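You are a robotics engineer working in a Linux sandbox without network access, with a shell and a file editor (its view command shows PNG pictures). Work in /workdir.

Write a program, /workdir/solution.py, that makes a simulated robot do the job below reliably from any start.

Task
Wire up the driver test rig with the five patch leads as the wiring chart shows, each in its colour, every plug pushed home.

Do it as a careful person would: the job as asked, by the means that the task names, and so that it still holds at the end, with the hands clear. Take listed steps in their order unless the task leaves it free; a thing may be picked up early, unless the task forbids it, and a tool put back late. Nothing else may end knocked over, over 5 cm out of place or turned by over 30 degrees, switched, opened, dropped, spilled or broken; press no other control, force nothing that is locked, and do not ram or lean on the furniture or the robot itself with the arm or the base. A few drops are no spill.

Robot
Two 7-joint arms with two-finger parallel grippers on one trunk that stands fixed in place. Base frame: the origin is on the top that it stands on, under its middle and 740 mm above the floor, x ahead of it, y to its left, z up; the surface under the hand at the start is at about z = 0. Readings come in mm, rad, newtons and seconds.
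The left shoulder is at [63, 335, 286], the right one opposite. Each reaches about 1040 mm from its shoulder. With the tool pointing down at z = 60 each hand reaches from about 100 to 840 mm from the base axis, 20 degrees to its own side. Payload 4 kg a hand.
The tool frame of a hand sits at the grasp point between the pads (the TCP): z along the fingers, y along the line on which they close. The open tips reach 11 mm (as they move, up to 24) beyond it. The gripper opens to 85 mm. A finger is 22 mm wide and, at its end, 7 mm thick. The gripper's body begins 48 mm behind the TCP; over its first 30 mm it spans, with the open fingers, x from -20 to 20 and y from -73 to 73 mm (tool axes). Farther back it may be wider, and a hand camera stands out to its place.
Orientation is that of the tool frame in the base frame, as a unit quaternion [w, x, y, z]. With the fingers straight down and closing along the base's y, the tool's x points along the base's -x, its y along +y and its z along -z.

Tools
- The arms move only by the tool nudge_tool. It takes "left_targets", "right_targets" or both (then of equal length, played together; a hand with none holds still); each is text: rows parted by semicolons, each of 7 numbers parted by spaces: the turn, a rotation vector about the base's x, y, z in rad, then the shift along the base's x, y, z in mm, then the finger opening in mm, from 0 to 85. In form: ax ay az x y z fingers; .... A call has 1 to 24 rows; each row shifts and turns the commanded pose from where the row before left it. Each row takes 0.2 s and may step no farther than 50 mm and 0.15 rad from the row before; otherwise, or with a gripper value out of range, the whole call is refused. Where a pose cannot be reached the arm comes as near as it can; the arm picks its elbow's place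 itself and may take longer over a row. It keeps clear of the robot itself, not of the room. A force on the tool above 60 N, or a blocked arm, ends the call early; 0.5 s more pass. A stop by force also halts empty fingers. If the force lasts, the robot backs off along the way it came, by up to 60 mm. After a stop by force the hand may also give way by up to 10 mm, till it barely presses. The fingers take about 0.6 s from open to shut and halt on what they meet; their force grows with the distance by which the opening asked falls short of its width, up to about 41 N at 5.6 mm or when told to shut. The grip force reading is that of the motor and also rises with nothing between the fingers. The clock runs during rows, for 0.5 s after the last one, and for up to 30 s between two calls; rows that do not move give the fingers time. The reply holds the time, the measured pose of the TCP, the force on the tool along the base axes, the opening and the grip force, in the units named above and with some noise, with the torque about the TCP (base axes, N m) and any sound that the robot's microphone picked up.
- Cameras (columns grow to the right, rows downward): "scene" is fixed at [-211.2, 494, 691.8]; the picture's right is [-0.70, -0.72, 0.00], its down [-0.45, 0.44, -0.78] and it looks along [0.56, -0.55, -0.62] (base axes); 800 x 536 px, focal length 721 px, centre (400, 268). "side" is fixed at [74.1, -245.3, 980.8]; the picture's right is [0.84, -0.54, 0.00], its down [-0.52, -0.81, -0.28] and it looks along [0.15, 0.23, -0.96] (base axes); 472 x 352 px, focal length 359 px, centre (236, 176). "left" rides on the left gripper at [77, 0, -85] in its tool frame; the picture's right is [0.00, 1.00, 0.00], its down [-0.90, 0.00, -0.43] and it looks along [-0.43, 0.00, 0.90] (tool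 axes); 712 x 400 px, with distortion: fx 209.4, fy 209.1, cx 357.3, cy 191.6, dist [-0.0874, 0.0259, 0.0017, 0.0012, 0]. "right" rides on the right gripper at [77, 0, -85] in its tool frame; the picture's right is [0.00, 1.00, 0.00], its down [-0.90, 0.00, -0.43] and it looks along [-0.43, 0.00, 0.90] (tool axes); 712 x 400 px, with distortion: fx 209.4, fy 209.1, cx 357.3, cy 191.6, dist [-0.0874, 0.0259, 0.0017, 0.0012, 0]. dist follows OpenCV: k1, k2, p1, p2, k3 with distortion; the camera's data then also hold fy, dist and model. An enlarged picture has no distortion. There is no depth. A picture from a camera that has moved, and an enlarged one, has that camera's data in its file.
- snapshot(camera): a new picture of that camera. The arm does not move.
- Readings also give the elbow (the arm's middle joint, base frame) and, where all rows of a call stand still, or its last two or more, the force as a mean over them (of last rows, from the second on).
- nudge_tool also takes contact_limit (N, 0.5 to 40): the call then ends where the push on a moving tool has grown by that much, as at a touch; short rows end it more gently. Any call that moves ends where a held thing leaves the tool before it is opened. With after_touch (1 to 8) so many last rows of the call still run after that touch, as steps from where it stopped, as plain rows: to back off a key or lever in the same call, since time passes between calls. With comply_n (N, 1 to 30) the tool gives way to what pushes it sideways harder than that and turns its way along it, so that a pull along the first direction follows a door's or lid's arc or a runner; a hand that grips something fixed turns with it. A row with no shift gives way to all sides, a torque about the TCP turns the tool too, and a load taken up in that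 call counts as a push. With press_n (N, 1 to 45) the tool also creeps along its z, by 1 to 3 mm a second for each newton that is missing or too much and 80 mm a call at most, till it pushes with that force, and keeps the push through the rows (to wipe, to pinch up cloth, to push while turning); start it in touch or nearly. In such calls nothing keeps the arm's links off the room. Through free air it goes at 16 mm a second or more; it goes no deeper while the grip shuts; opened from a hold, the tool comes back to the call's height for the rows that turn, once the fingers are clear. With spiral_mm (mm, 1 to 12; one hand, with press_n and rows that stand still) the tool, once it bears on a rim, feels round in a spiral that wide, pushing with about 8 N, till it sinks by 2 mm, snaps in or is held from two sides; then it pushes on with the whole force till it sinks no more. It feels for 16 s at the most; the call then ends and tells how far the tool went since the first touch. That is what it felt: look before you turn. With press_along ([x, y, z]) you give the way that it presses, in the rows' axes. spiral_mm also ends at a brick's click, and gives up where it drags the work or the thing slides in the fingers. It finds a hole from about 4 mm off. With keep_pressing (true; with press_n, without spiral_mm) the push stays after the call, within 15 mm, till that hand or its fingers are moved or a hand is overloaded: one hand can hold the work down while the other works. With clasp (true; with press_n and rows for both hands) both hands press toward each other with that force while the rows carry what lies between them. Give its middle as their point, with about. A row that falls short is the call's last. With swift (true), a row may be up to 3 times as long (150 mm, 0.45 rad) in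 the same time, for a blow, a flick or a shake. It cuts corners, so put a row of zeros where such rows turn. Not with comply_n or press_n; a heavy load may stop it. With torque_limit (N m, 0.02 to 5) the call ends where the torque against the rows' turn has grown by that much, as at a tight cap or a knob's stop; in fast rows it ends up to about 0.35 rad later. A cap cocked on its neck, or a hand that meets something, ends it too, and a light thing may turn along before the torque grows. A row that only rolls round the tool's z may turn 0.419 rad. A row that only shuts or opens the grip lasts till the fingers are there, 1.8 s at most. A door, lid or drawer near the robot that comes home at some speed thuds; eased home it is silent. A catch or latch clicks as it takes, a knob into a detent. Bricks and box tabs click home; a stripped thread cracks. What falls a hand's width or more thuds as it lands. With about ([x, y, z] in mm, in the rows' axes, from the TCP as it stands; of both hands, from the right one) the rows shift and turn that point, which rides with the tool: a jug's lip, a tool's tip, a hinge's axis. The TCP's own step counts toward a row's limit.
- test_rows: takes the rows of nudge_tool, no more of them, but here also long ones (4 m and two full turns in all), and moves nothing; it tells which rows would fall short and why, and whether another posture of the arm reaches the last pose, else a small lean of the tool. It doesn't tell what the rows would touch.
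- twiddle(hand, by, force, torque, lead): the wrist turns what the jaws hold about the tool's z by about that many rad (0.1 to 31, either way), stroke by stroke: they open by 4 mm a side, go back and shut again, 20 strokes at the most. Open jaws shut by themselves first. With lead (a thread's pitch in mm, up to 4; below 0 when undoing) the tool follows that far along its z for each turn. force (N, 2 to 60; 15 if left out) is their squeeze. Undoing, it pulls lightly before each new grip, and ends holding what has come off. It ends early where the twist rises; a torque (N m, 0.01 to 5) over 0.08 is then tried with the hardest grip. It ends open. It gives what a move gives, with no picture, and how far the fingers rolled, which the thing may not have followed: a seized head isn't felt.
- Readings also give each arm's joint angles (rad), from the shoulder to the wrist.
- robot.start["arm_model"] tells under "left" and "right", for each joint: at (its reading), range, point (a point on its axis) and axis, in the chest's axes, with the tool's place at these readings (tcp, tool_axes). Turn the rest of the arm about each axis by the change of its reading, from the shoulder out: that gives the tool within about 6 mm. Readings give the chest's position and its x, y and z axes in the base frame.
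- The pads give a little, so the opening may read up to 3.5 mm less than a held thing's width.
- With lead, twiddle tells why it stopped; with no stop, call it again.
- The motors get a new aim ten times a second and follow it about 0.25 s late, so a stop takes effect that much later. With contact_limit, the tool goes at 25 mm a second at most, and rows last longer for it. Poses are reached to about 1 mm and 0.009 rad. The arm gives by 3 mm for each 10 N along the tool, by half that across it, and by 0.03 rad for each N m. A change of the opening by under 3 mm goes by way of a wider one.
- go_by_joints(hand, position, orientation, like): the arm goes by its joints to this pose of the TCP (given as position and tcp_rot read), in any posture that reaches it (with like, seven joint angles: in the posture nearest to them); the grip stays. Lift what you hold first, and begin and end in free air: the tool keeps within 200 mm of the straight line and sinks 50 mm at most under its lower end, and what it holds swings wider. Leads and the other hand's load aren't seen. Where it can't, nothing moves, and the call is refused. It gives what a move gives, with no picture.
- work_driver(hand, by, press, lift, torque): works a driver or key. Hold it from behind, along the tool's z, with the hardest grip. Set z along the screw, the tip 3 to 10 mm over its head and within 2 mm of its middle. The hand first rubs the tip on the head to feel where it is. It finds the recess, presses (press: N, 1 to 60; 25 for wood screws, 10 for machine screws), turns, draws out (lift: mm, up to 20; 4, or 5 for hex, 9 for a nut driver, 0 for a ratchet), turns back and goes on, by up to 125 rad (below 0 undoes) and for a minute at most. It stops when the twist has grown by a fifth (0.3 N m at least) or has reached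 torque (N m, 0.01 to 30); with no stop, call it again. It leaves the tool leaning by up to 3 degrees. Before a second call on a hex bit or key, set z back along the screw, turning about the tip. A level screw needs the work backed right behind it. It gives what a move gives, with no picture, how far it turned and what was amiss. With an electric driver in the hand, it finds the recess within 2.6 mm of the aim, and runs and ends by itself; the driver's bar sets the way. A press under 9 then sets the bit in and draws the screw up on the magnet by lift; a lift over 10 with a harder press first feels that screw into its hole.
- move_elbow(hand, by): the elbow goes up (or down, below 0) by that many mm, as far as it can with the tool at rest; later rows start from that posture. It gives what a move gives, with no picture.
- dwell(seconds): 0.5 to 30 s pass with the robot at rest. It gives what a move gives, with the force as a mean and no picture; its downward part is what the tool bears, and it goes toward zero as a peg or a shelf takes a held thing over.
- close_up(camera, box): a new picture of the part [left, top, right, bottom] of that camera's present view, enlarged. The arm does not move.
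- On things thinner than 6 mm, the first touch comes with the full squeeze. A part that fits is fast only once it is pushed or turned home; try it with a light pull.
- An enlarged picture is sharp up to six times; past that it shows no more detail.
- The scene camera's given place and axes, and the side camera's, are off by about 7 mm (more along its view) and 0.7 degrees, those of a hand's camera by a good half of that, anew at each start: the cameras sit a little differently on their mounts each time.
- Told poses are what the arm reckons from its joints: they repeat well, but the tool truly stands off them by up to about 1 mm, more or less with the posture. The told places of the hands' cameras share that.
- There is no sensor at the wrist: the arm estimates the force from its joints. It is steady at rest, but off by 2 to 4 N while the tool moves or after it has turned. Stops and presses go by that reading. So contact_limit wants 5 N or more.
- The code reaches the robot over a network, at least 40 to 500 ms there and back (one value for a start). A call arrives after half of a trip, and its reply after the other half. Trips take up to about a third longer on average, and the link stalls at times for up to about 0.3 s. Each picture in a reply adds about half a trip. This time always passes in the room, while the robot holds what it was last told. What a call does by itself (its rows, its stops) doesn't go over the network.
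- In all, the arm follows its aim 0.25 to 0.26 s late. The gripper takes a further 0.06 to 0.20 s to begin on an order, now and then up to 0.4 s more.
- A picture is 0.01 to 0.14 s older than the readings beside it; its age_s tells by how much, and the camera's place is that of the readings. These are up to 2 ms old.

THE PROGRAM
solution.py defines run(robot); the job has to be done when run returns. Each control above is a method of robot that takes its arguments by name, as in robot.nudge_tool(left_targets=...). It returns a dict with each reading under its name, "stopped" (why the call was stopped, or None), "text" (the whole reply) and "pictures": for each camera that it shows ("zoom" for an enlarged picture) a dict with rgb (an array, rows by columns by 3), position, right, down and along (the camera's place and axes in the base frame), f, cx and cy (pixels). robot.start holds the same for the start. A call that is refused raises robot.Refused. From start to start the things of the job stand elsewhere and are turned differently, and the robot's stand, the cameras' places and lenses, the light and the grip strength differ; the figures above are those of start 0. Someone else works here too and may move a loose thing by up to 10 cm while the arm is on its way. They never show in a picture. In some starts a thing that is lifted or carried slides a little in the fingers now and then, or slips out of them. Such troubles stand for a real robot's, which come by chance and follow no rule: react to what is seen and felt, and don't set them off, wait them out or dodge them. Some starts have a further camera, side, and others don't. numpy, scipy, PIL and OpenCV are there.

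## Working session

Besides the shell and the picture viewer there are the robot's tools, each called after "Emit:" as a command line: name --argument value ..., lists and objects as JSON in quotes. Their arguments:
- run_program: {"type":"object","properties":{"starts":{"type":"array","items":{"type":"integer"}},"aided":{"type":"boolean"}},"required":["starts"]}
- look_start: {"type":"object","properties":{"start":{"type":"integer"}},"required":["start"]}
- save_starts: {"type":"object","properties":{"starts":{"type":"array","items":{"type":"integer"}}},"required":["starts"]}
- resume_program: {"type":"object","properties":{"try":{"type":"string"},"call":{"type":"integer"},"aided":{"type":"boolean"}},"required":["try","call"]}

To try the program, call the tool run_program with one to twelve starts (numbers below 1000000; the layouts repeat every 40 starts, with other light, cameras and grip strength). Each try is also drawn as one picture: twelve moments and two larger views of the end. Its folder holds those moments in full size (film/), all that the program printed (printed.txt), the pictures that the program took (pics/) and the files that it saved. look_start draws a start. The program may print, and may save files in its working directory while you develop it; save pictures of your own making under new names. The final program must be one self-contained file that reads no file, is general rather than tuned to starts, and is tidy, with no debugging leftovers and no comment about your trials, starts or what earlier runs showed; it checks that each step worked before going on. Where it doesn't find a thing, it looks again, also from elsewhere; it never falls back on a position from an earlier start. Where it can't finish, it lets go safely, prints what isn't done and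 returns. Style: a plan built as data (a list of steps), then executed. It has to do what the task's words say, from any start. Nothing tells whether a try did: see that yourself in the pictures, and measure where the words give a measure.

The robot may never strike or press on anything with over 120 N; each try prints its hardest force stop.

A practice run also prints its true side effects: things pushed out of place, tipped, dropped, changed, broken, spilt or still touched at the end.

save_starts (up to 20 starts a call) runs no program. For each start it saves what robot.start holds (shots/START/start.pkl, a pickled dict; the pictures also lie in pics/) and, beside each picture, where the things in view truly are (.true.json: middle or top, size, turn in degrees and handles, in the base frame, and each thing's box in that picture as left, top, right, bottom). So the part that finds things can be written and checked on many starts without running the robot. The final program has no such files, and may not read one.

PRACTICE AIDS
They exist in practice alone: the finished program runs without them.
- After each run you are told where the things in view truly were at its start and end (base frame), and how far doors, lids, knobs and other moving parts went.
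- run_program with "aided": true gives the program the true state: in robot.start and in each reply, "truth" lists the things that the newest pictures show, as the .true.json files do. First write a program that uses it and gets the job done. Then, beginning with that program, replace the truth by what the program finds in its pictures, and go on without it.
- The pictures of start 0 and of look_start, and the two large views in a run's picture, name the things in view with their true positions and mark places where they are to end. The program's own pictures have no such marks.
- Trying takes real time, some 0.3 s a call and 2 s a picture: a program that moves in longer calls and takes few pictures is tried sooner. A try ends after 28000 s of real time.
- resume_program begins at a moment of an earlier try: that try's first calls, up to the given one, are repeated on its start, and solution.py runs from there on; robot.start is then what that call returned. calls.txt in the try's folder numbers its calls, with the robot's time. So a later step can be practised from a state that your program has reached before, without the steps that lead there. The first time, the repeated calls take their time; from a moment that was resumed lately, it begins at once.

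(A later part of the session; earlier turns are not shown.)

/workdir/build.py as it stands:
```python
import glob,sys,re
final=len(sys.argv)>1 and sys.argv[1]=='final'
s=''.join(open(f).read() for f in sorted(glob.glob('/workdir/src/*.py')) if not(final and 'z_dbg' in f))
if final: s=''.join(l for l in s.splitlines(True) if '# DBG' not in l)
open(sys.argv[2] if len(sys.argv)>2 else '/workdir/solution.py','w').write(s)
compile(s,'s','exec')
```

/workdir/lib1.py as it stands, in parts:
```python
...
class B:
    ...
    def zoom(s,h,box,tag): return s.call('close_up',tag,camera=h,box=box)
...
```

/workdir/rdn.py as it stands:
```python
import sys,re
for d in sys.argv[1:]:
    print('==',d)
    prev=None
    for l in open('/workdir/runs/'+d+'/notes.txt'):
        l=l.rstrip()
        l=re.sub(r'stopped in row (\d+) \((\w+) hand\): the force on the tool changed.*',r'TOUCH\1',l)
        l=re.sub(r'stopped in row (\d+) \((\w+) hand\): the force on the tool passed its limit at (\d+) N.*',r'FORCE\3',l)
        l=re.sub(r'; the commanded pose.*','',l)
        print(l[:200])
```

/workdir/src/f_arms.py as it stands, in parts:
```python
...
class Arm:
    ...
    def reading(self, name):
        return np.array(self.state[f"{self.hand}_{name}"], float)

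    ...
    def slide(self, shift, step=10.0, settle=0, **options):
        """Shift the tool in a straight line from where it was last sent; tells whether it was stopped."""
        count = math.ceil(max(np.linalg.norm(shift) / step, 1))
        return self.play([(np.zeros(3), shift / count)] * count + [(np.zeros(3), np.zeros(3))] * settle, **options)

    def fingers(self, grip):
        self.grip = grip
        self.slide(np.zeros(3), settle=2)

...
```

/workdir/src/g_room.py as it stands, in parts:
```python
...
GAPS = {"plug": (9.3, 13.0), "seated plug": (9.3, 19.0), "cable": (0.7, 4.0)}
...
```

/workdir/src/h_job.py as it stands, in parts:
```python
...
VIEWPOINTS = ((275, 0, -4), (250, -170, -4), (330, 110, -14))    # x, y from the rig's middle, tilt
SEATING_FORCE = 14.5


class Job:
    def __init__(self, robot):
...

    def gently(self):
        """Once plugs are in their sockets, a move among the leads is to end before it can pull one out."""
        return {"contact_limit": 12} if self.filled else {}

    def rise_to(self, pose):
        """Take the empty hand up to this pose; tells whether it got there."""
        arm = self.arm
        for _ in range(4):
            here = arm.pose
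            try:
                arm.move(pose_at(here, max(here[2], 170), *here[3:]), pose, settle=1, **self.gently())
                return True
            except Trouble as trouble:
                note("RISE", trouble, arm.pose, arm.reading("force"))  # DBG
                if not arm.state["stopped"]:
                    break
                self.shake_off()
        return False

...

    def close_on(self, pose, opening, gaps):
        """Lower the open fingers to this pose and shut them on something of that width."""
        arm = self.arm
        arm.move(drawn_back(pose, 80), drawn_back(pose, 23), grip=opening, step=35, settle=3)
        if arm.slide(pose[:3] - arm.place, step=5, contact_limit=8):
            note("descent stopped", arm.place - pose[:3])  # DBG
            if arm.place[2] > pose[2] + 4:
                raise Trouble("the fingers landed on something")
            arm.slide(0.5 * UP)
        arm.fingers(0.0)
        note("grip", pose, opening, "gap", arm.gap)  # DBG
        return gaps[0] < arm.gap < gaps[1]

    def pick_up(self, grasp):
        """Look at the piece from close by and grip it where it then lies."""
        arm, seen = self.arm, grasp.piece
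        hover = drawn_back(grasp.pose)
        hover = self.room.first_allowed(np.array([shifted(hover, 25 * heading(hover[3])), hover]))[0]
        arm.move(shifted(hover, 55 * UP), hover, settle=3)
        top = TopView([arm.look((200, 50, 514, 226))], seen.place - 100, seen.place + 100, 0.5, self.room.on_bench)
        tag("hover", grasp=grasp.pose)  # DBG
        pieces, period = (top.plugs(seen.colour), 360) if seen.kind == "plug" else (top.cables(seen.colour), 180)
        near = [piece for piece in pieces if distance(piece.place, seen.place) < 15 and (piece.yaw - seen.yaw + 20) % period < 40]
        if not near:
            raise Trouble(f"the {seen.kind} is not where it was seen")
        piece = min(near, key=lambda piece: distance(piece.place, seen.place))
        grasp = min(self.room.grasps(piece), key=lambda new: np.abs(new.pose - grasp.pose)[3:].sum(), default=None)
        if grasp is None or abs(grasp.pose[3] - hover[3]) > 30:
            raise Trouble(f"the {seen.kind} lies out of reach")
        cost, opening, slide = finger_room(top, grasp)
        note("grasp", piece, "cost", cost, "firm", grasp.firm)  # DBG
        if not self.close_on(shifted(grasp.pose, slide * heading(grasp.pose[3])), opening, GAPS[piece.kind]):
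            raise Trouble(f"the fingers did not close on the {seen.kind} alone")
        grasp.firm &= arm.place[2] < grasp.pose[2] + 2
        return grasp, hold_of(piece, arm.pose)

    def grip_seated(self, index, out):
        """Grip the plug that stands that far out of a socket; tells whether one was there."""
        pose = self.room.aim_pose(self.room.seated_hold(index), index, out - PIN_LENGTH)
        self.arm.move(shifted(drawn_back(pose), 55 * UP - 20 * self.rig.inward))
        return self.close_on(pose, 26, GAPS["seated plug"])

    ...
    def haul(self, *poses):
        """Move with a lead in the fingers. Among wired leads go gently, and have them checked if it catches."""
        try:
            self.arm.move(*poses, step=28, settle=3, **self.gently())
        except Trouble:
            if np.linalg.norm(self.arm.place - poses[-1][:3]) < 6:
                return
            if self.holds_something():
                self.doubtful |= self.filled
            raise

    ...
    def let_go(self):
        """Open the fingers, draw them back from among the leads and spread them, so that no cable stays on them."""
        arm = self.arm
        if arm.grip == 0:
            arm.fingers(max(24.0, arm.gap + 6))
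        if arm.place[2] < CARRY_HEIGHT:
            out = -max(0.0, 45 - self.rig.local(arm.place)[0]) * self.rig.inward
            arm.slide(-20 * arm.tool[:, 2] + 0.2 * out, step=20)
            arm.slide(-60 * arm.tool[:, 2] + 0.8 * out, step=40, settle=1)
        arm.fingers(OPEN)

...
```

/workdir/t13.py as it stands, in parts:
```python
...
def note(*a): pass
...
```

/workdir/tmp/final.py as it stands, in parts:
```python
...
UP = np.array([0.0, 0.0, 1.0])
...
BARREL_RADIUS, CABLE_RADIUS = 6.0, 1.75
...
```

View /workdir/runs/022_start34036/film.png

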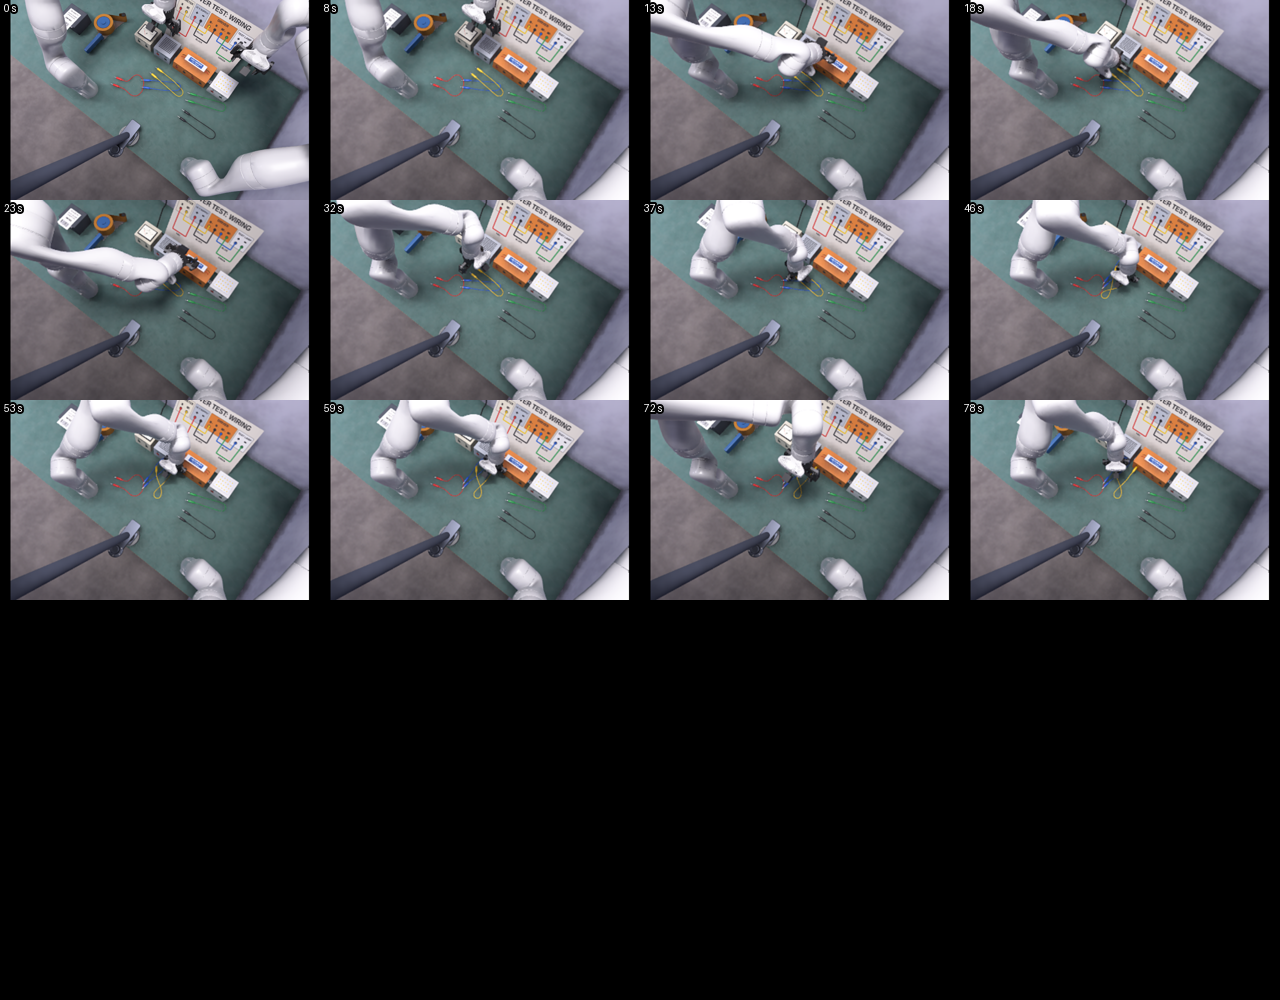

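View /workdir/runs/022_start34036/pics/053_zoom.png

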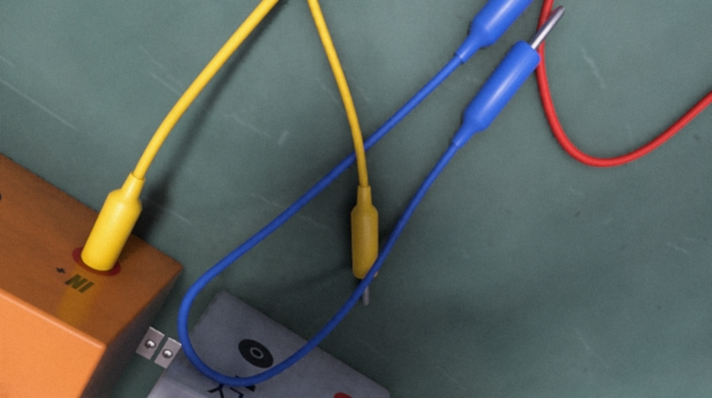

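```bash
cd /workdir && grep -l "blew" runs/*/printed.txt | head; cat runs/022_start34036/printed.txt; python3 rdn.py 022_start35031 | grep -v -E " (push|held|enter) " | cut -c1-190 | head -70
```

```text
The yellow lead: the fingers did not close on the plug alone.
== 022_start35031
15 t20 survey [436. 14.4 35.7] [ 2.5 -2.6 -0.5] [-0.4 -0.1 -0.3]
20 t26 order [green blue yellow black red] {'green': {'black'}, 'black': {'green'}}
20 t26 choose green [[[ 346.9 -157.3] 60.0 1.36] [[ 383.6 -180.6] 57.3 1.33]] 0.50
22 t31 grasp (plug green [ 346.8 -155.8] 60.0 1.50) cost 0.17 firm True
25 t36 grip [ 342. -164.1 25.8 60. 3. 0. ] 24 gap 11.1
25 t36 landing 9 [0.34 [276.2 -66.1]]
26 t39 holding the arm was stopped on its way 0.00 [ 343.6 -132.6 203. 39.5 2.7 -0.6]
27 t41 TROUBLE the arm was stopped on its way
32 t46 choose green [[[ 373.1 -151. ] 52.4 1.35] [[ 385.5 -180.1] 63.9 1.31]] 1.32
34 t50 grasp (plug green [ 373.3 -150.3] 53.9 1.46) cost 0.51 firm True
37 t56 grip [ 367.6 -158.1 25.8 53.9 3. 0. ] 20 gap 11.1
37 t56 landing 9 [0.36 [276.2 -66.1]]
52 t96 choose green [[[393.3 -76.4] 78.8 1.36]] None
56 t104 grip [ 411.5 -253.6 50.7 0.2 12. 0. ] 26 gap 11.1
56 t104 PULL 9
57 t108 landing None [0.00 [ 176.5 -186.4]]
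58 t112 put down [ 332.3 -285.9 29.1 -0. 12.2 0. ]
66 t125 choose green [[[ 289. -259.9] 55.5 1.27] [[ 342.2 -289.2] 8.20 1.07]] 1.62
68 t129 grasp (plug green [ 340.9 -287.6] -3.90 1.44) cost 1.04 firm True
71 t135 grip [ 331.3 -286.9 25.8 -3.9 3. 0. ] 32 gap 11.1
71 t135 landing 9 [0.34 [ 296.3 -106. ]]
88 t177 choose green [[[ 299.5 -114.4] 98.2 1.40]] 0.39
90 t183 grasp (plug green [ 299. -112.9] 98.2 1.49) cost 0.29 firm True
93 t188 grip [ 300.4 -122.4 25.8 98.2 3. 0. ] 24 gap 11.1
108 t225 choose blue [[[302.8 224.8] 83.3 1.35] [[344.6 219.7] 82.7 1.33]] 0.35
110 t230 grasp (plug blue [345. 219.1] 83.3 1.50) cost 0.00 firm True
113 t236 grip [343.8 209.6 25.8 83.3 3. 0. ] 24 gap 11.1
113 t236 landing 8 [0.36 [296.1 -46. ]]
119 t279 lever 6.77 [-2.6 2.1 -1.3] gap 11.1
120 t280 levered 8.33 [-2.7 -0.2 -2.1] gap 11.1
130 t304 choose blue [[[302.2 -55.7] 66.7 1.46]] 0.55
132 t309 grasp (plug blue [302.7 -53.6] 67.3 1.50) cost 0.22 firm True
135 t315 grip [299. -62.5 25.8 67.3 3. 0. ] 24 gap 11.1
150 t349 choose yellow [[[278.3 79.7] 70.6 1.44] [[238.5 93.1] 71.2 1.41]] 0.29
152 t354 grasp (plug yellow [238.6 94.4] 70.0 1.50) cost 0.05 firm True
155 t360 grip [235.3 85.4 25.8 70. 3. 0. ] 24 gap 11.1
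155 t360 landing 4 [0.00 [215.8 73.7]]
170 t417 choose yellow [[[231.6 67.5] 140.0 1.35]] 0.62
173 t425 grasp (plug yellow [230.7 69.1] 140.0 1.46) cost 0.03 firm True
176 t430 grip [238.1 62.9 25.8 140. 3. 0. ] 24 gap 11.6
194 t479 choose black [[[ 190.9 -158.7] -177.9 1.22] [[186.9 -96.6] 177.9 1.17]] 1.00
197 t488 grasp (plug black [ 188.7 -158.5] -177.9 1.30) cost 0.42 firm True
200 t494 grip [ 198.3 -158.2 25.8 182.1 3. 0. ] 32 gap 11.1
200 t494 landing 5 [0.00 [215.7 93.7]]
217 t557 choose black [[[219.4 41.1] 138.2 1.18]] 0.56
220 t565 grasp (plug black [218.9 42.1] 138.2 1.47) cost 0.02 firm True
223 t570 grip [226.1 35.6 25.8 138.2 3. 0. ] 24 gap 11.1
240 t610 choose red [[[139.9 275. ] 81.8 1.35] [[181.3 268.7] 82.4 1.34]] 3.56
242 t616 grasp (plug red [182.9 271.8] 81.8 1.34) cost 0.00 firm False
245 t621 grip [180.2 252.8 27.1 81.8 36. 0. ] 24 gap 11.1
245 t621 landing None [1.29 [236.1 -26.2]]
246 t642 put down [273.3 158.7 29.1 81.8 36. 0. ]
255 t679 choose red [[[228.4 3.2] -101.8 1.39] [[279.8 171.8] 83.3 1.38]] 0.83
257 t684 grasp (plug red [279.9 172.2] 82.7 1.49) cost 0.14 firm True
260 t689 grip [278.7 162.6 25.8 82.7 3. 0. ] 24 gap 11.1
260 t689 landing 2 [0.71 [215.7 93.7]]
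276 t749 choose red [[[224.3 122.9] -143.9 1.43]] 1.11
279 t759 grasp (plug red [222.8 123.1] -143.9 1.50) cost 0.55 firm True
282 t765 grip [230.6 128.7 25.8 216.1 3. 0. ] 32 gap 11.1
```

```bash
cd /workdir && cat > solution.py <<'EOF'
import numpy as np
def run(robot):
    def show(t,r): print(t, r['time'], r['left_position'], r['left_force'], r['left_finger_gap'], r['left_gripper_force'], r.get('stopped'), r.get('heard'))
    show('start',robot.start)
    robot.close_up(camera='left',box=[250,170,464,290])
    for g in (27,22,18,14.5,11,7.5,0):
        r=robot.nudge_tool(left_targets=f'0 0 0 0 0 0 {g}; 0 0 0 0 0 0 {g}');show(g,r)
        robot.close_up(camera='left',box=[250,170,464,290])
EOF
```

```text
(no output)
```

Emit:
resume_program --try "022_start34036" --call 45 --aided true

```text
start 34036: the program ran to its end; ended at 97 s after 15 calls; force stops 0; side effects: rig yellow lead b is still touched; rig blue lead is still touched; picture: runs/023_start34036/film.png
truly, at the start (base frame, mm): red patch lead middle [224.0, 151.0, 2.0]; red banana plug middle [162.0, 233.0, 6.0], turned 15.0 degrees; red banana plug middle [202.0, 244.0, 6.0], turned 15.0 degrees; yellow patch lead middle [344.0, -12.0, 4.0]; yellow banana plug middle [331.0, 103.0, 6.0], turned -7.0 degrees; yellow banana plug middle [376.0, 97.0, 6.0], turned -1.0 degrees; black patch lead middle [253.0, -273.0, 2.0]; black banana plug middle [229.0, -161.0, 6.0], turned 1.0 degrees; black banana plug middle [271.0, -160.0, 6.0], turned 1.0 degrees; blue patch lead middle [327.0, 10.0, 3.0]; blue banana plug middle [250.0, 93.0, 6.0], turned 29.0 degrees; blue banana plug middle [285.0, 117.0, 6.0], turned 34.0 degrees; green patch lead middle [389.0, -242.0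, 2.0]; green banana plug middle [332.0, -143.0, 6.0], turned 19.0 degrees; green banana plug middle [372.0, -129.0, 6.0], turned 19.0 degrees; wiring chart middle [649.0, -10.0, 133.0], turned -90.0 degrees
truly, at the end (base frame, mm): red patch lead middle [224.0, 151.0, 2.0]; red banana plug middle [162.0, 233.0, 6.0], turned 15.0 degrees; red banana plug middle [202.0, 244.0, 6.0], turned 15.0 degrees; yellow patch lead middle [308.0, 37.0, 11.0]; yellow banana plug middle [422.0, 24.0, 36.0], turned -90.0 degrees; yellow banana plug middle [380.0, 120.0, 10.0], turned -61.0 degrees; black patch lead middle [253.0, -273.0, 2.0]; black banana plug middle [229.0, -161.0, 6.0], turned 1.0 degrees; black banana plug middle [271.0, -160.0, 6.0], turned 1.0 degrees; blue patch lead middle [378.0, 111.0, 26.0]; blue banana plug middle [262.0, 96.0, 6.0], turned 86.0 degrees; blue banana plug middle [301.0, 102.0, 6.0], turned -91.0 degrees; green patch lead middle [389.0, -242.0, 2.0]; green banana plug middle [332.0, -143.0, 6.0], turned 19.0 degrees; green banana plug middle [372.0, -129.0, 6.0], turned 19.0 degrees; wiring chart middle [649.0, -10.0, 133.0], turned -90.0 degrees
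start 80.1 [368.9, 111.4, 27.0] [0.5, -0.5, 1.8] 32.4 0.1 None None
27 81.6 [367.9, 112.9, 27.0] [-2.1, 3.1, 3.5] 27.6 1.6 None None
22 83.5 [368.2, 112.9, 27.3] [-1.6, 1.0, 3.5] 22.4 1.2 None None
18 85.0 [367.2, 113.4, 27.4] [-1.8, 2.7, 5.1] 18.0 2.2 None None
14.5 86.7 [367.4, 113.0, 27.5] [-1.3, 2.6, 5.0] 15.6 2.4 None None
11 88.2 [367.4, 113.5, 27.5] [-1.8, 2.3, 5.5] 12.8 9.7 None None
7.5 94.2 [367.2, 113.1, 27.5] [-1.2, 2.7, 5.4] 12.0 18.2 None None
0 97.2 [369.6, 111.6, 25.8] [0.7, 0.1, -0.7] 11.2 42.2 None None
```

```bash
cd /workdir && ls runs/023_start34036/pics | tail -20 && python3 - <<'EOF'
import cv2,glob,numpy as np
fs=sorted(glob.glob('runs/023_start34036/pics/*zoom.png'))[-8:]
im=[cv2.resize(cv2.imread(f),(480,270)) for f in fs]
cv2.imwrite('tmp/m.png',np.vstack([np.hstack(im[:3]),np.hstack(im[3:6]),np.hstack(im[6:8]+[im[0]*0])]))
EOF
```

```text
058_zoom.json
058_zoom.png
060_zoom.json
060_zoom.png
063_zoom.json
063_zoom.png
065_zoom.json
065_zoom.png
067_zoom.json
067_zoom.png
069_zoom.json
069_zoom.png
072_zoom.json
072_zoom.png
074_zoom.json
074_zoom.png
```

View /workdir/tmp/m.png

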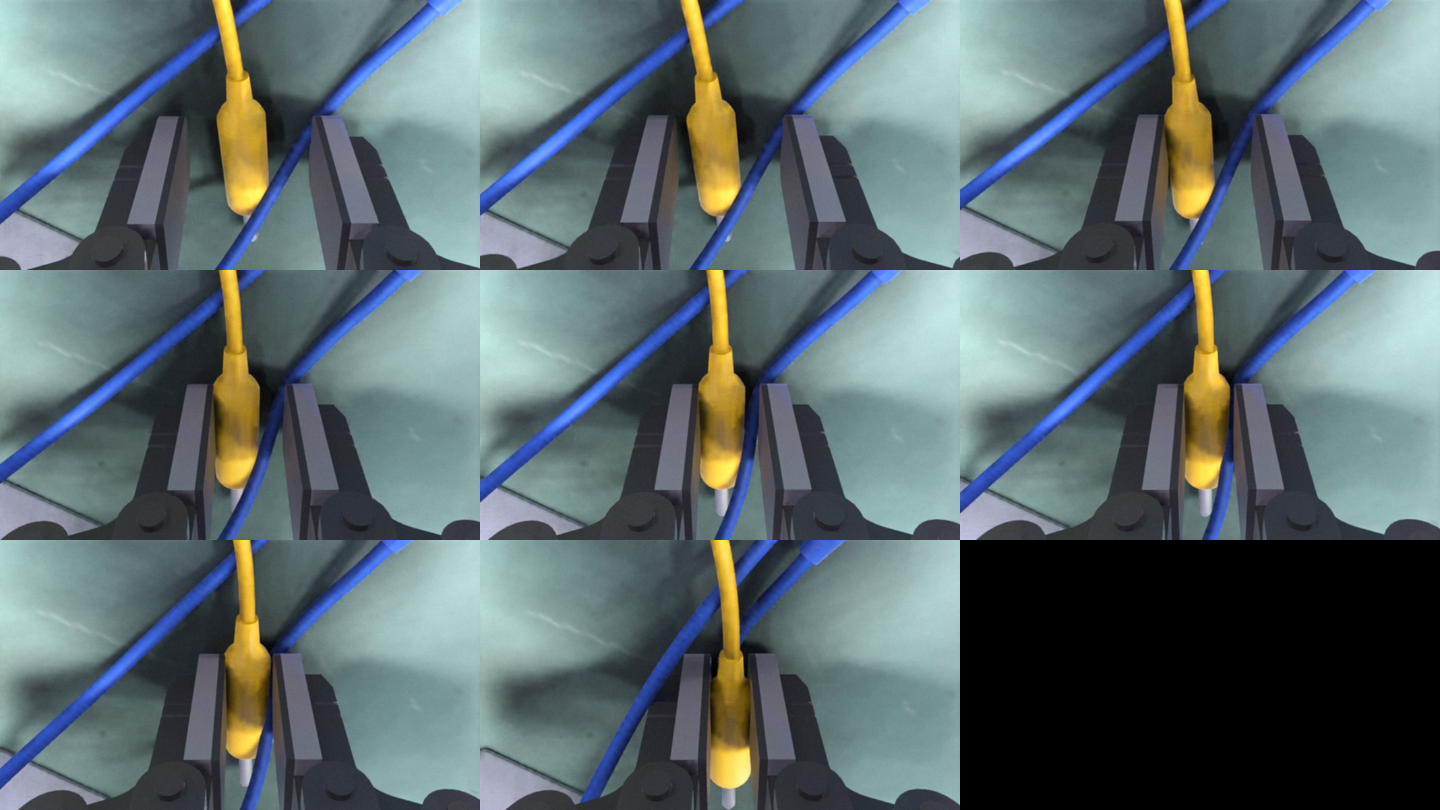

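```bash
cd /workdir && cat > t21.py <<'EOF'
import os,re,numpy as np
rows=[];land=[]
for run in sorted(os.listdir('runs')):
    if not run.startswith(('013','014','015','016','017','018','020','022')) and int(run[:3])<24: continue
    if not os.path.exists('runs/'+run+'/notes.txt'): continue
    N=open('runs/'+run+'/notes.txt').read().splitlines()
    first=True;seated=False
    for k,l in enumerate(N):
        g=re.match(r'(\d+) t\d+ grasp \((\w+) (\w+) .* cost (\S+) firm (\w+)',l)
        if g:
            nxt=[]
            for x in N[k+1:]:
                if ' choose ' in x or ' grasp ' in x: break
                nxt.append(x)
            gp=[re.search(r'\] (\d+) gap (\S+)',x) for x in nxt if ' grip ' in x]
            tr=[x.split('TROUBLE')[1] for x in nxt if 'TROUBLE' in x]
            rows.append((float(g[4]),run,g[1],g[2],g[3],gp[0].groups() if gp else None,'2nd' if not any('landing' in x for x in nxt) else '1st',tr))
        if 'snap' in l: seated=True
        g=re.match(r'(\d+) t\d+ landing (\d) \[\S+ \[\s*(\S+)\s+(\S+)\s*\]',l)
        if g:
            for x in N[k+1:]:
                if 'TROUBLE' in x: break
                h=re.match(r'\d+ t\d+ choose \w+ \[\[\[\s*(\S+)\s+(\S+)\s*\] (\S+)',x)
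                if h:
                    land.append((seated,float(h[1])-float(g[3]),float(h[2])-float(g[4]),run));break
c=np.array([r[0] for r in rows]);print(len(c),[(t,int((c>t).sum())) for t in (0.5,1,1.5,2,2.5,3,4)])
for r in sorted(rows,key=lambda r:-r[0]):
    if r[0]>1.5: print(*r)
for s in (False,True):
    a=np.array([l[1:3] for l in land if l[0]==s and l[3][:3]>='018']);d=np.hypot(*a.T)
    print(s,len(a),np.median(a,0),np.percentile(d,[50,75,90,95,100]).round())
EOF
python3 t21.py
```

```text
Traceback (most recent call last):
  File "/workdir/t21.py", line 25, in <module>
    land.append((seated,float(h[1])-float(g[3]),float(h[2])-float(g[4]),run));break
                                                            ~~~~~^^^^^^
ValueError: could not convert string to float: '-146.4]'
```

```bash
cd /workdir && sed -i 's/(\\S+)\\s+(\\S+)\\s\*\\\]/([-\\d.]+)\\s+([-\\d.]+)\\s*\\]/g' t21.py && grep -n "landing (" t21.py && python3 t21.py
```

```text
19:        g=re.match(r'(\d+) t\d+ landing (\d) \[\S+ \[\s*([-\d.]+)\s+([-\d.]+)\s*\]',l)
1031 [(0.5, 344), (1, 176), (1.5, 110), (2, 65), (2.5, 47), (3, 35), (4, 10)]
5.79 020_start21012 87 plug green ('17', '11.2') 2nd []
5.65 017_start2014 211 plug red ('20', '11.5') 2nd []
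5.59 017_start1011 320 plug blue ('32', '11.5') 2nd [' the arm fell short of its pose']
5.51 017_start1011 338 plug blue ('24', '11.2') 2nd []
5.29 020_start27001 77 plug black ('32', '11.2') 1st []
5.07 017_start1011 483 plug yellow None 2nd [' the fingers landed on something']
4.95 020_start25036 199 plug black ('32', '11.5') 2nd [' the arm was stopped on its way']
4.7 016_start2014 295 plug yellow ('32', '12.0') 2nd []
4.52 018_start16008 101 plug green ('17', '11.1') 2nd []
4.36 014_start17 84 plug green ('32', '11.3') 2nd []
3.9 017_start1011 431 plug yellow ('20', '2.20') 2nd [' the fingers did not close on the plug alone']
3.76 016_start4022 235 plug yellow None 2nd [' the fingers landed on something']
3.74 022_start34036 43 plug yellow ('32', '0.00') 2nd [' the fingers did not close on the plug alone']
3.73 014_start30 23 plug green ('24', '11.2') 1st []
3.73 016_start4022 255 plug yellow ('17', '11.2') 1st []
3.65 015_start33 126 plug blue ('32', '11.5') 2nd []
3.63 016_start2014 193 plug red ('24', '11.2') 2nd []
3.57 018_start16008 249 plug blue ('32', '11.1') 1st [' the arm was stopped on its way']
3.55 016_start3018 179 plug blue ('32', '11.2') 1st [' the arm was stopped on its way']
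3.55 017_start1011 531 plug yellow ('24', '11.2') 2nd [' the plug did not snap home']
3.42 020_start20011 22 plug green ('20', '11.2') 1st []
3.41 022_start36022 166 plug yellow ('17', '11.2') 1st [' the arm was stopped on its way']
3.39 014_start29 128 plug red ('20', '11.2') 2nd []
3.38 014_start33 135 plug blue ('32', '11.2') 2nd []
3.38 022_start36022 146 plug yellow None 2nd [' the fingers landed on something']
3.36 015_start36 164 plug blue None 2nd [' the fingers landed on something']
3.32 020_start26039 129 plug blue ('32', '11.3') 2nd []
3.28 013_start3 43 plug blue ('32', '11.2') 2nd []
3.28 014_start33 235 plug red ('32', '11.2') 2nd [' the arm was stopped on its way']
3.27 017_start1011 23 plug green ('20', '11.2') 1st []
3.22 016_start1011 23 plug green ('20', '11.2') 1st []
3.07 022_start36022 156 plug yellow None 2nd [' the fingers landed on something']
3.04 018_start16008 300 plug blue ('32', '11.6') 2nd []
3.01 014_start33 250 plug red ('32', '11.2') 2nd []
3.01 020_start16008 140 plug blue ('24', '11.9') 2nd []
2.99 018_start11001 45 plug blue ('24', '11.2') 2nd [' the plug did not snap home']
2.95 018_start1011 23 plug green ('20', '11.2') 1st []
2.93 017_start2014 23 plug black ('20', '11.2') 1st []
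2.84 014_start19 43 plug green ('17', '11.3') 2nd []
2.84 020_start16008 155 plug blue ('32', '11.6') 2nd []
2.75 022_start39034 127 plug blue ('32', '11.2') 2nd []
2.71 015_start30 23 plug green ('24', '11.2') 1st []
2.71 022_start38039 126 plug blue ('32', '11.0') 2nd []
2.66 020_start22018 282 plug red ('20', '11.5') 2nd []
2.61 015_start36 175 plug blue ('17', '11.2') 1st []
2.53 013_start3 196 plug yellow ('32', '11.2') 1st []
2.51 022_start32008 143 plug blue ('32', '11.3') 2nd []
2.47 016_start1011 108 plug black ('32', '11.2') 1st []
2.46 017_start1011 352 plug blue ('24', '11.2') 2nd []
2.42 016_start11001 45 plug blue ('32', '11.2') 2nd []
2.33 020_start16008 176 plug yellow ('32', '11.1') 1st []
2.3 015_start33 225 plug red ('20', '12.1') 2nd []
2.27 014_start34 87 plug blue ('32', '11.3') 2nd []
2.27 015_start2 23 plug black ('20', '11.1') 1st []
2.27 018_start13030 23 plug green ('24', '11.2') 1st []
2.23 014_start29 193 plug yellow ('32', '11.2') 1st []
2.14 016_start4022 225 plug yellow None 2nd [' the fingers landed on something']
2.14 020_start26039 22 plug black ('20', '11.3') 1st []
2.08 013_start8 188 plug green ('24', '11.2') 1st []
2.07 015_start34 87 plug blue ('32', '11.3') 2nd []
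2.07 015_start9 86 plug blue ('17', '11.2') 2nd []
2.03 018_start15006 226 plug red ('20', '11.5') 1st []
2.03 018_start2014 23 plug black ('20', '11.2') 1st []
2.02 022_start33011 93 plug blue ('32', '11.2') 2nd []
2.02 022_start39034 245 plug yellow ('32', '11.5') 1st []
1.99 022_start38039 22 plug black ('20', '11.0') 1st []
1.97 015_start36 84 plug yellow ('17', '11.2') 2nd []
1.91 013_start15 172 plug blue ('32', '11.1') 2nd []
1.91 016_start4022 245 plug yellow None 2nd [' the fingers landed on something']
1.9 016_start2014 23 plug black ('20', '11.2') 1st []
1.9 022_start36022 125 plug blue ('32', '11.2') 2nd []
1.89 016_start3018 243 plug blue ('32', '11.6') 1st [' the plug did not snap home']
1.87 015_start4 236 plug yellow ('24', '11.2') 1st []
1.85 020_start16008 22 plug green ('32', '11.1') 1st []
1.84 015_start5 203 plug yellow ('32', '11.2') 1st []
1.82 016_start2014 68 plug green ('32', '11.2') 1st []
1.79 016_start7035 23 plug yellow ('32', '11.2') 1st []
1.79 020_start23022 147 plug yellow ('17', '11.2') 1st [' the arm was stopped on its way']
1.78 018_start2014 66 plug green ('32', '11.2') 1st []
1.78 020_start24024 22 plug green ('32', '11.2') 1st []
1.76 015_start1 85 plug green ('17', '11.2') 2nd []
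1.75 016_start6024 132 plug blue ('32', '11.2') 2nd []
1.74 013_start13 57 plug green ('32', '11.2') 2nd []
1.74 013_start15 69 plug yellow ('20', '11.1') 1st []
1.73 014_start19 169 plug yellow ('32', '11.3') 1st []
1.73 020_start24024 149 plug yellow ('32', '11.2') 1st []
1.69 015_start34 109 plug black ('24', '11.3') 1st []
1.69 017_start1011 139 plug black ('32', '11.5') 1st [' the plug did not snap home']
1.69 018_start1011 122 plug black ('32', '11.5') 1st []
1.69 018_start14033 123 plug blue ('32', '11.2') 2nd []
1.69 020_start26039 225 plug yellow ('32', '11.3') 1st []
1.67 018_start16008 232 plug blue ('32', '11.1') 1st [' the arm was stopped on its way']
1.65 018_start16008 80 plug green ('32', '11.1') 1st []
1.65 022_start33011 22 plug green ('20', '11.2') 1st []
1.63 016_start1011 44 plug green ('32', '11.2') 2nd []
1.62 022_start36022 280 plug red ('32', '11.2') 2nd []
1.6 020_start27001 43 plug green ('32', '11.2') 2nd []
1.59 022_start32008 22 plug green ('32', '11.3') 1st []
1.58 014_start20 129 plug blue ('32', '11.2') 2nd []
1.58 017_start2014 75 plug green ('32', '11.2') 1st []
1.57 014_start20 64 plug green ('20', '11.2') 1st []
1.56 020_start28003 217 plug yellow ('32', '11.2') 1st []
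1.55 017_start11001 73 plug green ('24', '11.2') 1st []
1.55 020_start16008 197 plug yellow ('32', '11.1') 2nd []
1.55 022_start42033 83 plug blue ('32', '11.0') 2nd []
1.54 014_start34 260 plug yellow ('32', '11.3') 1st []
1.53 013_start15 43 plug green ('32', '11.1') 2nd []
1.53 022_start36022 199 plug yellow ('32', '11.2') 1st []
1.52 016_start2014 245 plug yellow ('32', '11.2') 1st []
1.51 020_start24024 170 plug yellow ('32', '11.2') 2nd []
False 36 [ -4.35 -19.65] [ 35.  48.  55. 111. 118.]
True 141 [  6.9 -12.9] [ 29.  40.  49.  54. 216.]
```

```bash
cd /workdir && cat > solution.py <<'EOF'
import numpy as np
def run(robot):
    def show(t,r): print(t, r['time'], r['left_position'], r['left_force'], r['left_finger_gap'], r['left_gripper_force'], r.get('stopped'), r.get('heard'))
    def go(z,g,n=2):
        r=robot.nudge_tool(left_targets='; '.join([f'0 0 0 0 0 {z/n} {g}']*n+[f'0 0 0 0 0 0 {g}']));show((z,g),r)
        robot.close_up(camera='left',box=[250,170,464,290])
    go(0,10);go(10,10);go(0,0);go(30,0);go(40,0)
EOF
```

```text
(no output)
```

Emit:
resume_program --try "022_start34036" --call 45

```text
start 34036: the program ran to its end; ended at 93 s after 10 calls; force stops 0; side effects: rig yellow lead b is still touched; rig blue lead is still touched; picture: runs/024_start34036/film.png
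truly, at the start (base frame, mm): red patch lead middle [224.0, 151.0, 2.0]; red banana plug middle [162.0, 233.0, 6.0], turned 15.0 degrees; red banana plug middle [202.0, 244.0, 6.0], turned 15.0 degrees; yellow patch lead middle [344.0, -12.0, 4.0]; yellow banana plug middle [331.0, 103.0, 6.0], turned -7.0 degrees; yellow banana plug middle [376.0, 97.0, 6.0], turned -1.0 degrees; black patch lead middle [253.0, -273.0, 2.0]; black banana plug middle [229.0, -161.0, 6.0], turned 1.0 degrees; black banana plug middle [271.0, -160.0, 6.0], turned 1.0 degrees; blue patch lead middle [327.0, 10.0, 3.0]; blue banana plug middle [250.0, 93.0, 6.0], turned 29.0 degrees; blue banana plug middle [285.0, 117.0, 6.0], turned 34.0 degrees; green patch lead middle [389.0, -242.0, 2.0]; green banana plug middle [332.0, -143.0, 6.0], turned 19.0 degrees; green banana plug middle [372.0, -129.0, 6.0], turned 19.0 degrees; wiring chart middle [649.0, -10.0, 133.0], turned -90.0 degrees
truly, at the end (base frame, mm): red patch lead middle [224.0, 151.0, 2.0]; red banana plug middle [162.0, 233.0, 6.0], turned 15.0 degrees; red banana plug middle [202.0, 244.0, 6.0], turned 15.0 degrees; yellow patch lead middle [308.0, 46.0, 34.0]; yellow banana plug middle [422.0, 24.0, 36.0], turned -90.0 degrees; yellow banana plug middle [376.0, 116.0, 85.0], turned -51.0 degrees; black patch lead middle [253.0, -273.0, 2.0]; black banana plug middle [229.0, -161.0, 6.0], turned 1.0 degrees; black banana plug middle [271.0, -160.0, 6.0], turned 1.0 degrees; blue patch lead middle [386.0, 93.0, 60.0]; blue banana plug middle [271.0, 98.0, 6.0], turned 82.0 degrees; blue banana plug middle [317.0, 108.0, 24.0], turned 44.0 degrees; green patch lead middle [389.0, -242.0, 2.0]; green banana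 plug middle [332.0, -143.0, 6.0], turned 19.0 degrees; green banana plug middle [372.0, -129.0, 6.0], turned 19.0 degrees; wiring chart middle [649.0, -10.0, 133.0], turned -90.0 degrees
(0, 10) 81.8 [368.1, 112.9, 27.4] [-3.0, 1.6, 5.0] 12.8 10.6 None None
(10, 10) 83.2 [369.1, 111.3, 35.7] [0.0, -1.1, -1.8] 12.4 9.6 None None
(0, 0) 89.5 [368.9, 111.8, 36.2] [0.4, 0.2, -1.2] 11.2 41.4 None None
(30, 0) 90.9 [369.3, 112.1, 65.9] [-0.4, -0.9, 0.2] 10.8 41.6 None None
(40, 0) 92.3 [369.4, 112.4, 106.1] [1.2, 0.1, -0.1] 11.2 41.8 None None
```

```bash
cd /workdir && cat > zm.py <<'EOF'
import cv2,glob,numpy as np,sys
fs=sorted(glob.glob('runs/'+sys.argv[1]+'/pics/*zoom.png'))[-int(sys.argv[2]):]
im=[cv2.resize(cv2.imread(f),(400,225)) for f in fs]
im+=[im[0]*0]*(-len(im)%3)
cv2.imwrite('tmp/m.png',np.vstack([np.hstack(im[k:k+3]) for k in range(0,len(im),3)]))
EOF
python3 zm.py 024_start34036 5
```

```text
(no output)
```

View /workdir/tmp/m.png

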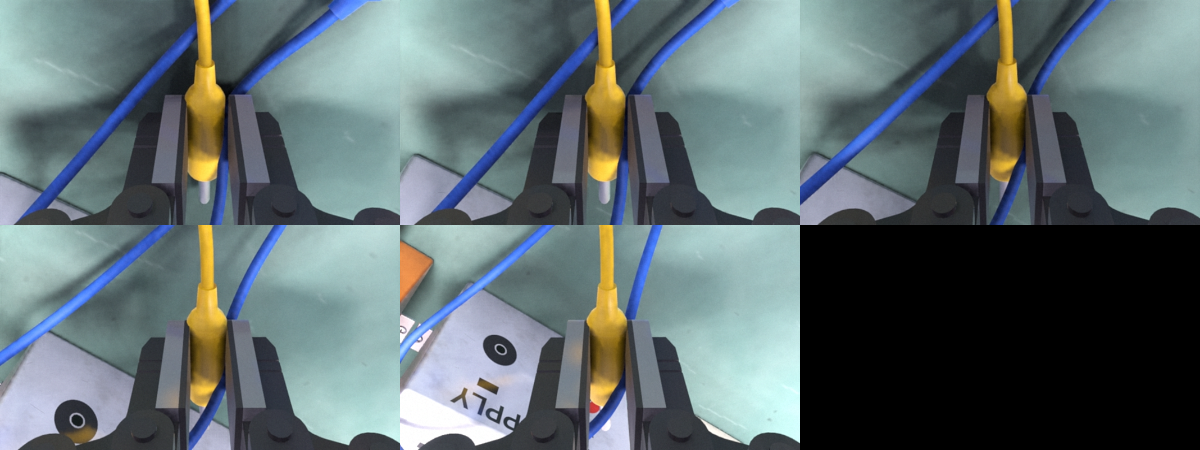

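```bash
cd /workdir && python3 - <<'EOF'
p='src/h_job.py';s=open(p).read()
def rep(a,b):
    global s
    assert s.count(a)==1,(s.count(a),a)
    s=s.replace(a,b)
rep('''SEATING_FORCE = 14.5
''','''SEATING_FORCE = 14.5
SNAG_FORCE = 12.0        # a move among the leads ends at this pull, before it can draw a plug out
LIGHT_PINCH = 10.3       # an opening that holds a plug without crushing a cable beside it
''')
rep('''    def gently(self):
        """Once plugs are in their sockets, a move among the leads is to end before it can pull one out."""
        return {"contact_limit": 12} if self.filled else {}

''','')
rep("pose, settle=1, **self.gently())","pose, settle=1, contact_limit=SNAG_FORCE)")
rep("step=28, settle=3, **self.gently())","step=28, settle=3, contact_limit=SNAG_FORCE)")
rep('"""Move with a lead in the fingers. Among wired leads go gently, and have them checked if it catches."""','"""Move gently with a lead in the fingers, and have the wired ones checked if it catches."""')
rep('''    def close_on(self, pose, opening, gaps):
        """Lower the open fingers to this pose and shut them on something of that width."""
''','''    def feels_plug_alone(self):
        self.arm.fingers(LIGHT_PINCH)
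        note("pinch", self.arm.gap, self.arm.reading("gripper_force"))  # DBG
        return self.arm.gap < 2 * BARREL_RADIUS + 0.45

    def close_on(self, pose, opening, kind):
        """Lower the open fingers to this pose and shut them; tells whether they hold a piece of that kind."""
''')
rep('''            arm.slide(0.5 * UP)
        arm.fingers(0.0)
''','''            arm.slide(0.5 * UP)
        if kind == "plug" and not self.feels_plug_alone():
            arm.fingers(opening)
            arm.slide(3.0 * UP, settle=2)    # the tips now pass over a cable that lies on the bench
            if not self.feels_plug_alone():
                return False
        arm.fingers(0.0)
''')
rep("return gaps[0] < arm.gap < gaps[1]","return GAPS[kind][0] < arm.gap < GAPS[kind][1]")
rep("opening, GAPS[piece.kind]):","opening, piece.kind):")
rep('self.close_on(pose, 26, GAPS["seated plug"])','self.close_on(pose, 26, "seated plug")')
rep('''        if arm.grip == 0:
            arm.fingers(max(24.0, arm.gap + 6))''','''        if arm.grip <= LIGHT_PINCH:
            arm.fingers(max(24.0, arm.gap + 6))''')
open(p,'w').write(s)
EOF
python3 build.py; python3 rdn.py 022_start36022 | grep -v -E " (push|held|enter) " | cut -c1-190 | sed -n 22,60p
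```

```text
123 t331 choose blue [[[255.6 -94.7] 127.3 1.46]] 0.73
125 t338 grasp (plug blue [253.2 -93.1] 126.7 1.49) cost 1.90 firm True
128 t344 grip [ 258.9 -100.8 25.8 126.7 3. 0. ] 32 gap 11.2
144 t384 PENNED (plug yellow [212.5 98.8] 84.5 1.46)
144 t384 choose yellow [[[212.5 98.8] 84.5 1.46] [[193.3 98.1] 70.6 1.45]] 2.36
146 t389 grasp (plug yellow [193.1 99.8] 70.0 1.50) cost 3.38 firm True
148 t393 descent stopped [-0.2 -0.5 5.6]
148 t393 TROUBLE the fingers landed on something
154 t407 PENNED (plug yellow [213.8 98.5] 84.9 1.46)
154 t407 choose yellow [[[213.8 98.5] 84.9 1.46] [[193.5 98.1] 70.0 1.45]] 3.90
156 t412 grasp (plug yellow [193.2 99.4] 70.0 1.50) cost 3.07 firm True
158 t416 descent stopped [-0.7 -0.6 4.8]
158 t416 TROUBLE the fingers landed on something
164 t430 choose yellow [[[193.4 98. ] 70.6 1.46] [[213.8 98.5] 84.5 1.46]] 2.40
166 t435 grasp (plug yellow [213.3 100. ] 84.5 1.50) cost 3.41 firm True
168 t440 descent stopped [ 0.9 -1.4 3.6]
170 t442 grip [212.1 87.5 25.8 84.5 3. 0. ] 17 gap 11.2
170 t442 landing None [0.00 [315.8 183. ]]
171 t461 put down [215.4 42. 27.8 54.5 3. 0. ]
172 t470 holding the arm was stopped on its way 0.00 [291.5 103.8 230.3 30.2 -3. -0.1]
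173 t472 TROUBLE the arm was stopped on its way
179 t483 choose yellow [[[284.5 155.6] 59.4 1.42] [[295.1 120.3] 13.9 1.26]] 1.33
182 t493 grasp (cable yellow [205. 77.2] 35.0 0.98) cost 0.09 firm False
185 t499 grip [205.6 77.7 24.8 215. 3. 0. ] 20 gap 2.10
185 t499 landing None [0.34 [335.7 203. ]]
187 t520 put down [236.9 43.4 27.8 215. 3. 0. ]
197 t555 choose yellow [[[327.7 78.6] -16.7 1.34] [[334.4 162.7] 46.7 1.29]] 0.32
199 t559 grasp (plug yellow [333.7 163.1] 46.1 1.50) cost 1.53 firm True
202 t565 grip [327.1 156.2 25.8 46.1 3. 0. ] 32 gap 11.2
202 t565 landing 4 [0.19 [235.9 122.8]]
217 t622 choose yellow [[[249.7 155.8] 156.7 1.43]] 0.75
220 t630 grasp (plug yellow [247.3 156.6] 156.7 1.48) cost 0.26 firm True
223 t636 grip [256.1 152.8 25.8 156.7 3. 0. ] 32 gap 11.2
230 t656 lever 5.98 [-3.2 2.6 -3.5] gap 11.2
231 t658 levered 8.68 [-3.5 1.5 -2.4] gap 11.2
242 t686 choose red [[[123.2 273.7] 90.0 1.45] [[165. 273.8] 90.6 1.43]] 3.75
244 t692 grasp (plug red [163.7 277.7] 90.0 1.38) cost 0.00 firm False
247 t698 grip [163.7 258.5 27.1 90. 36. 0. ] 24 gap 11.2
247 t698 landing None [1.10 [276.1 22.9]]
```

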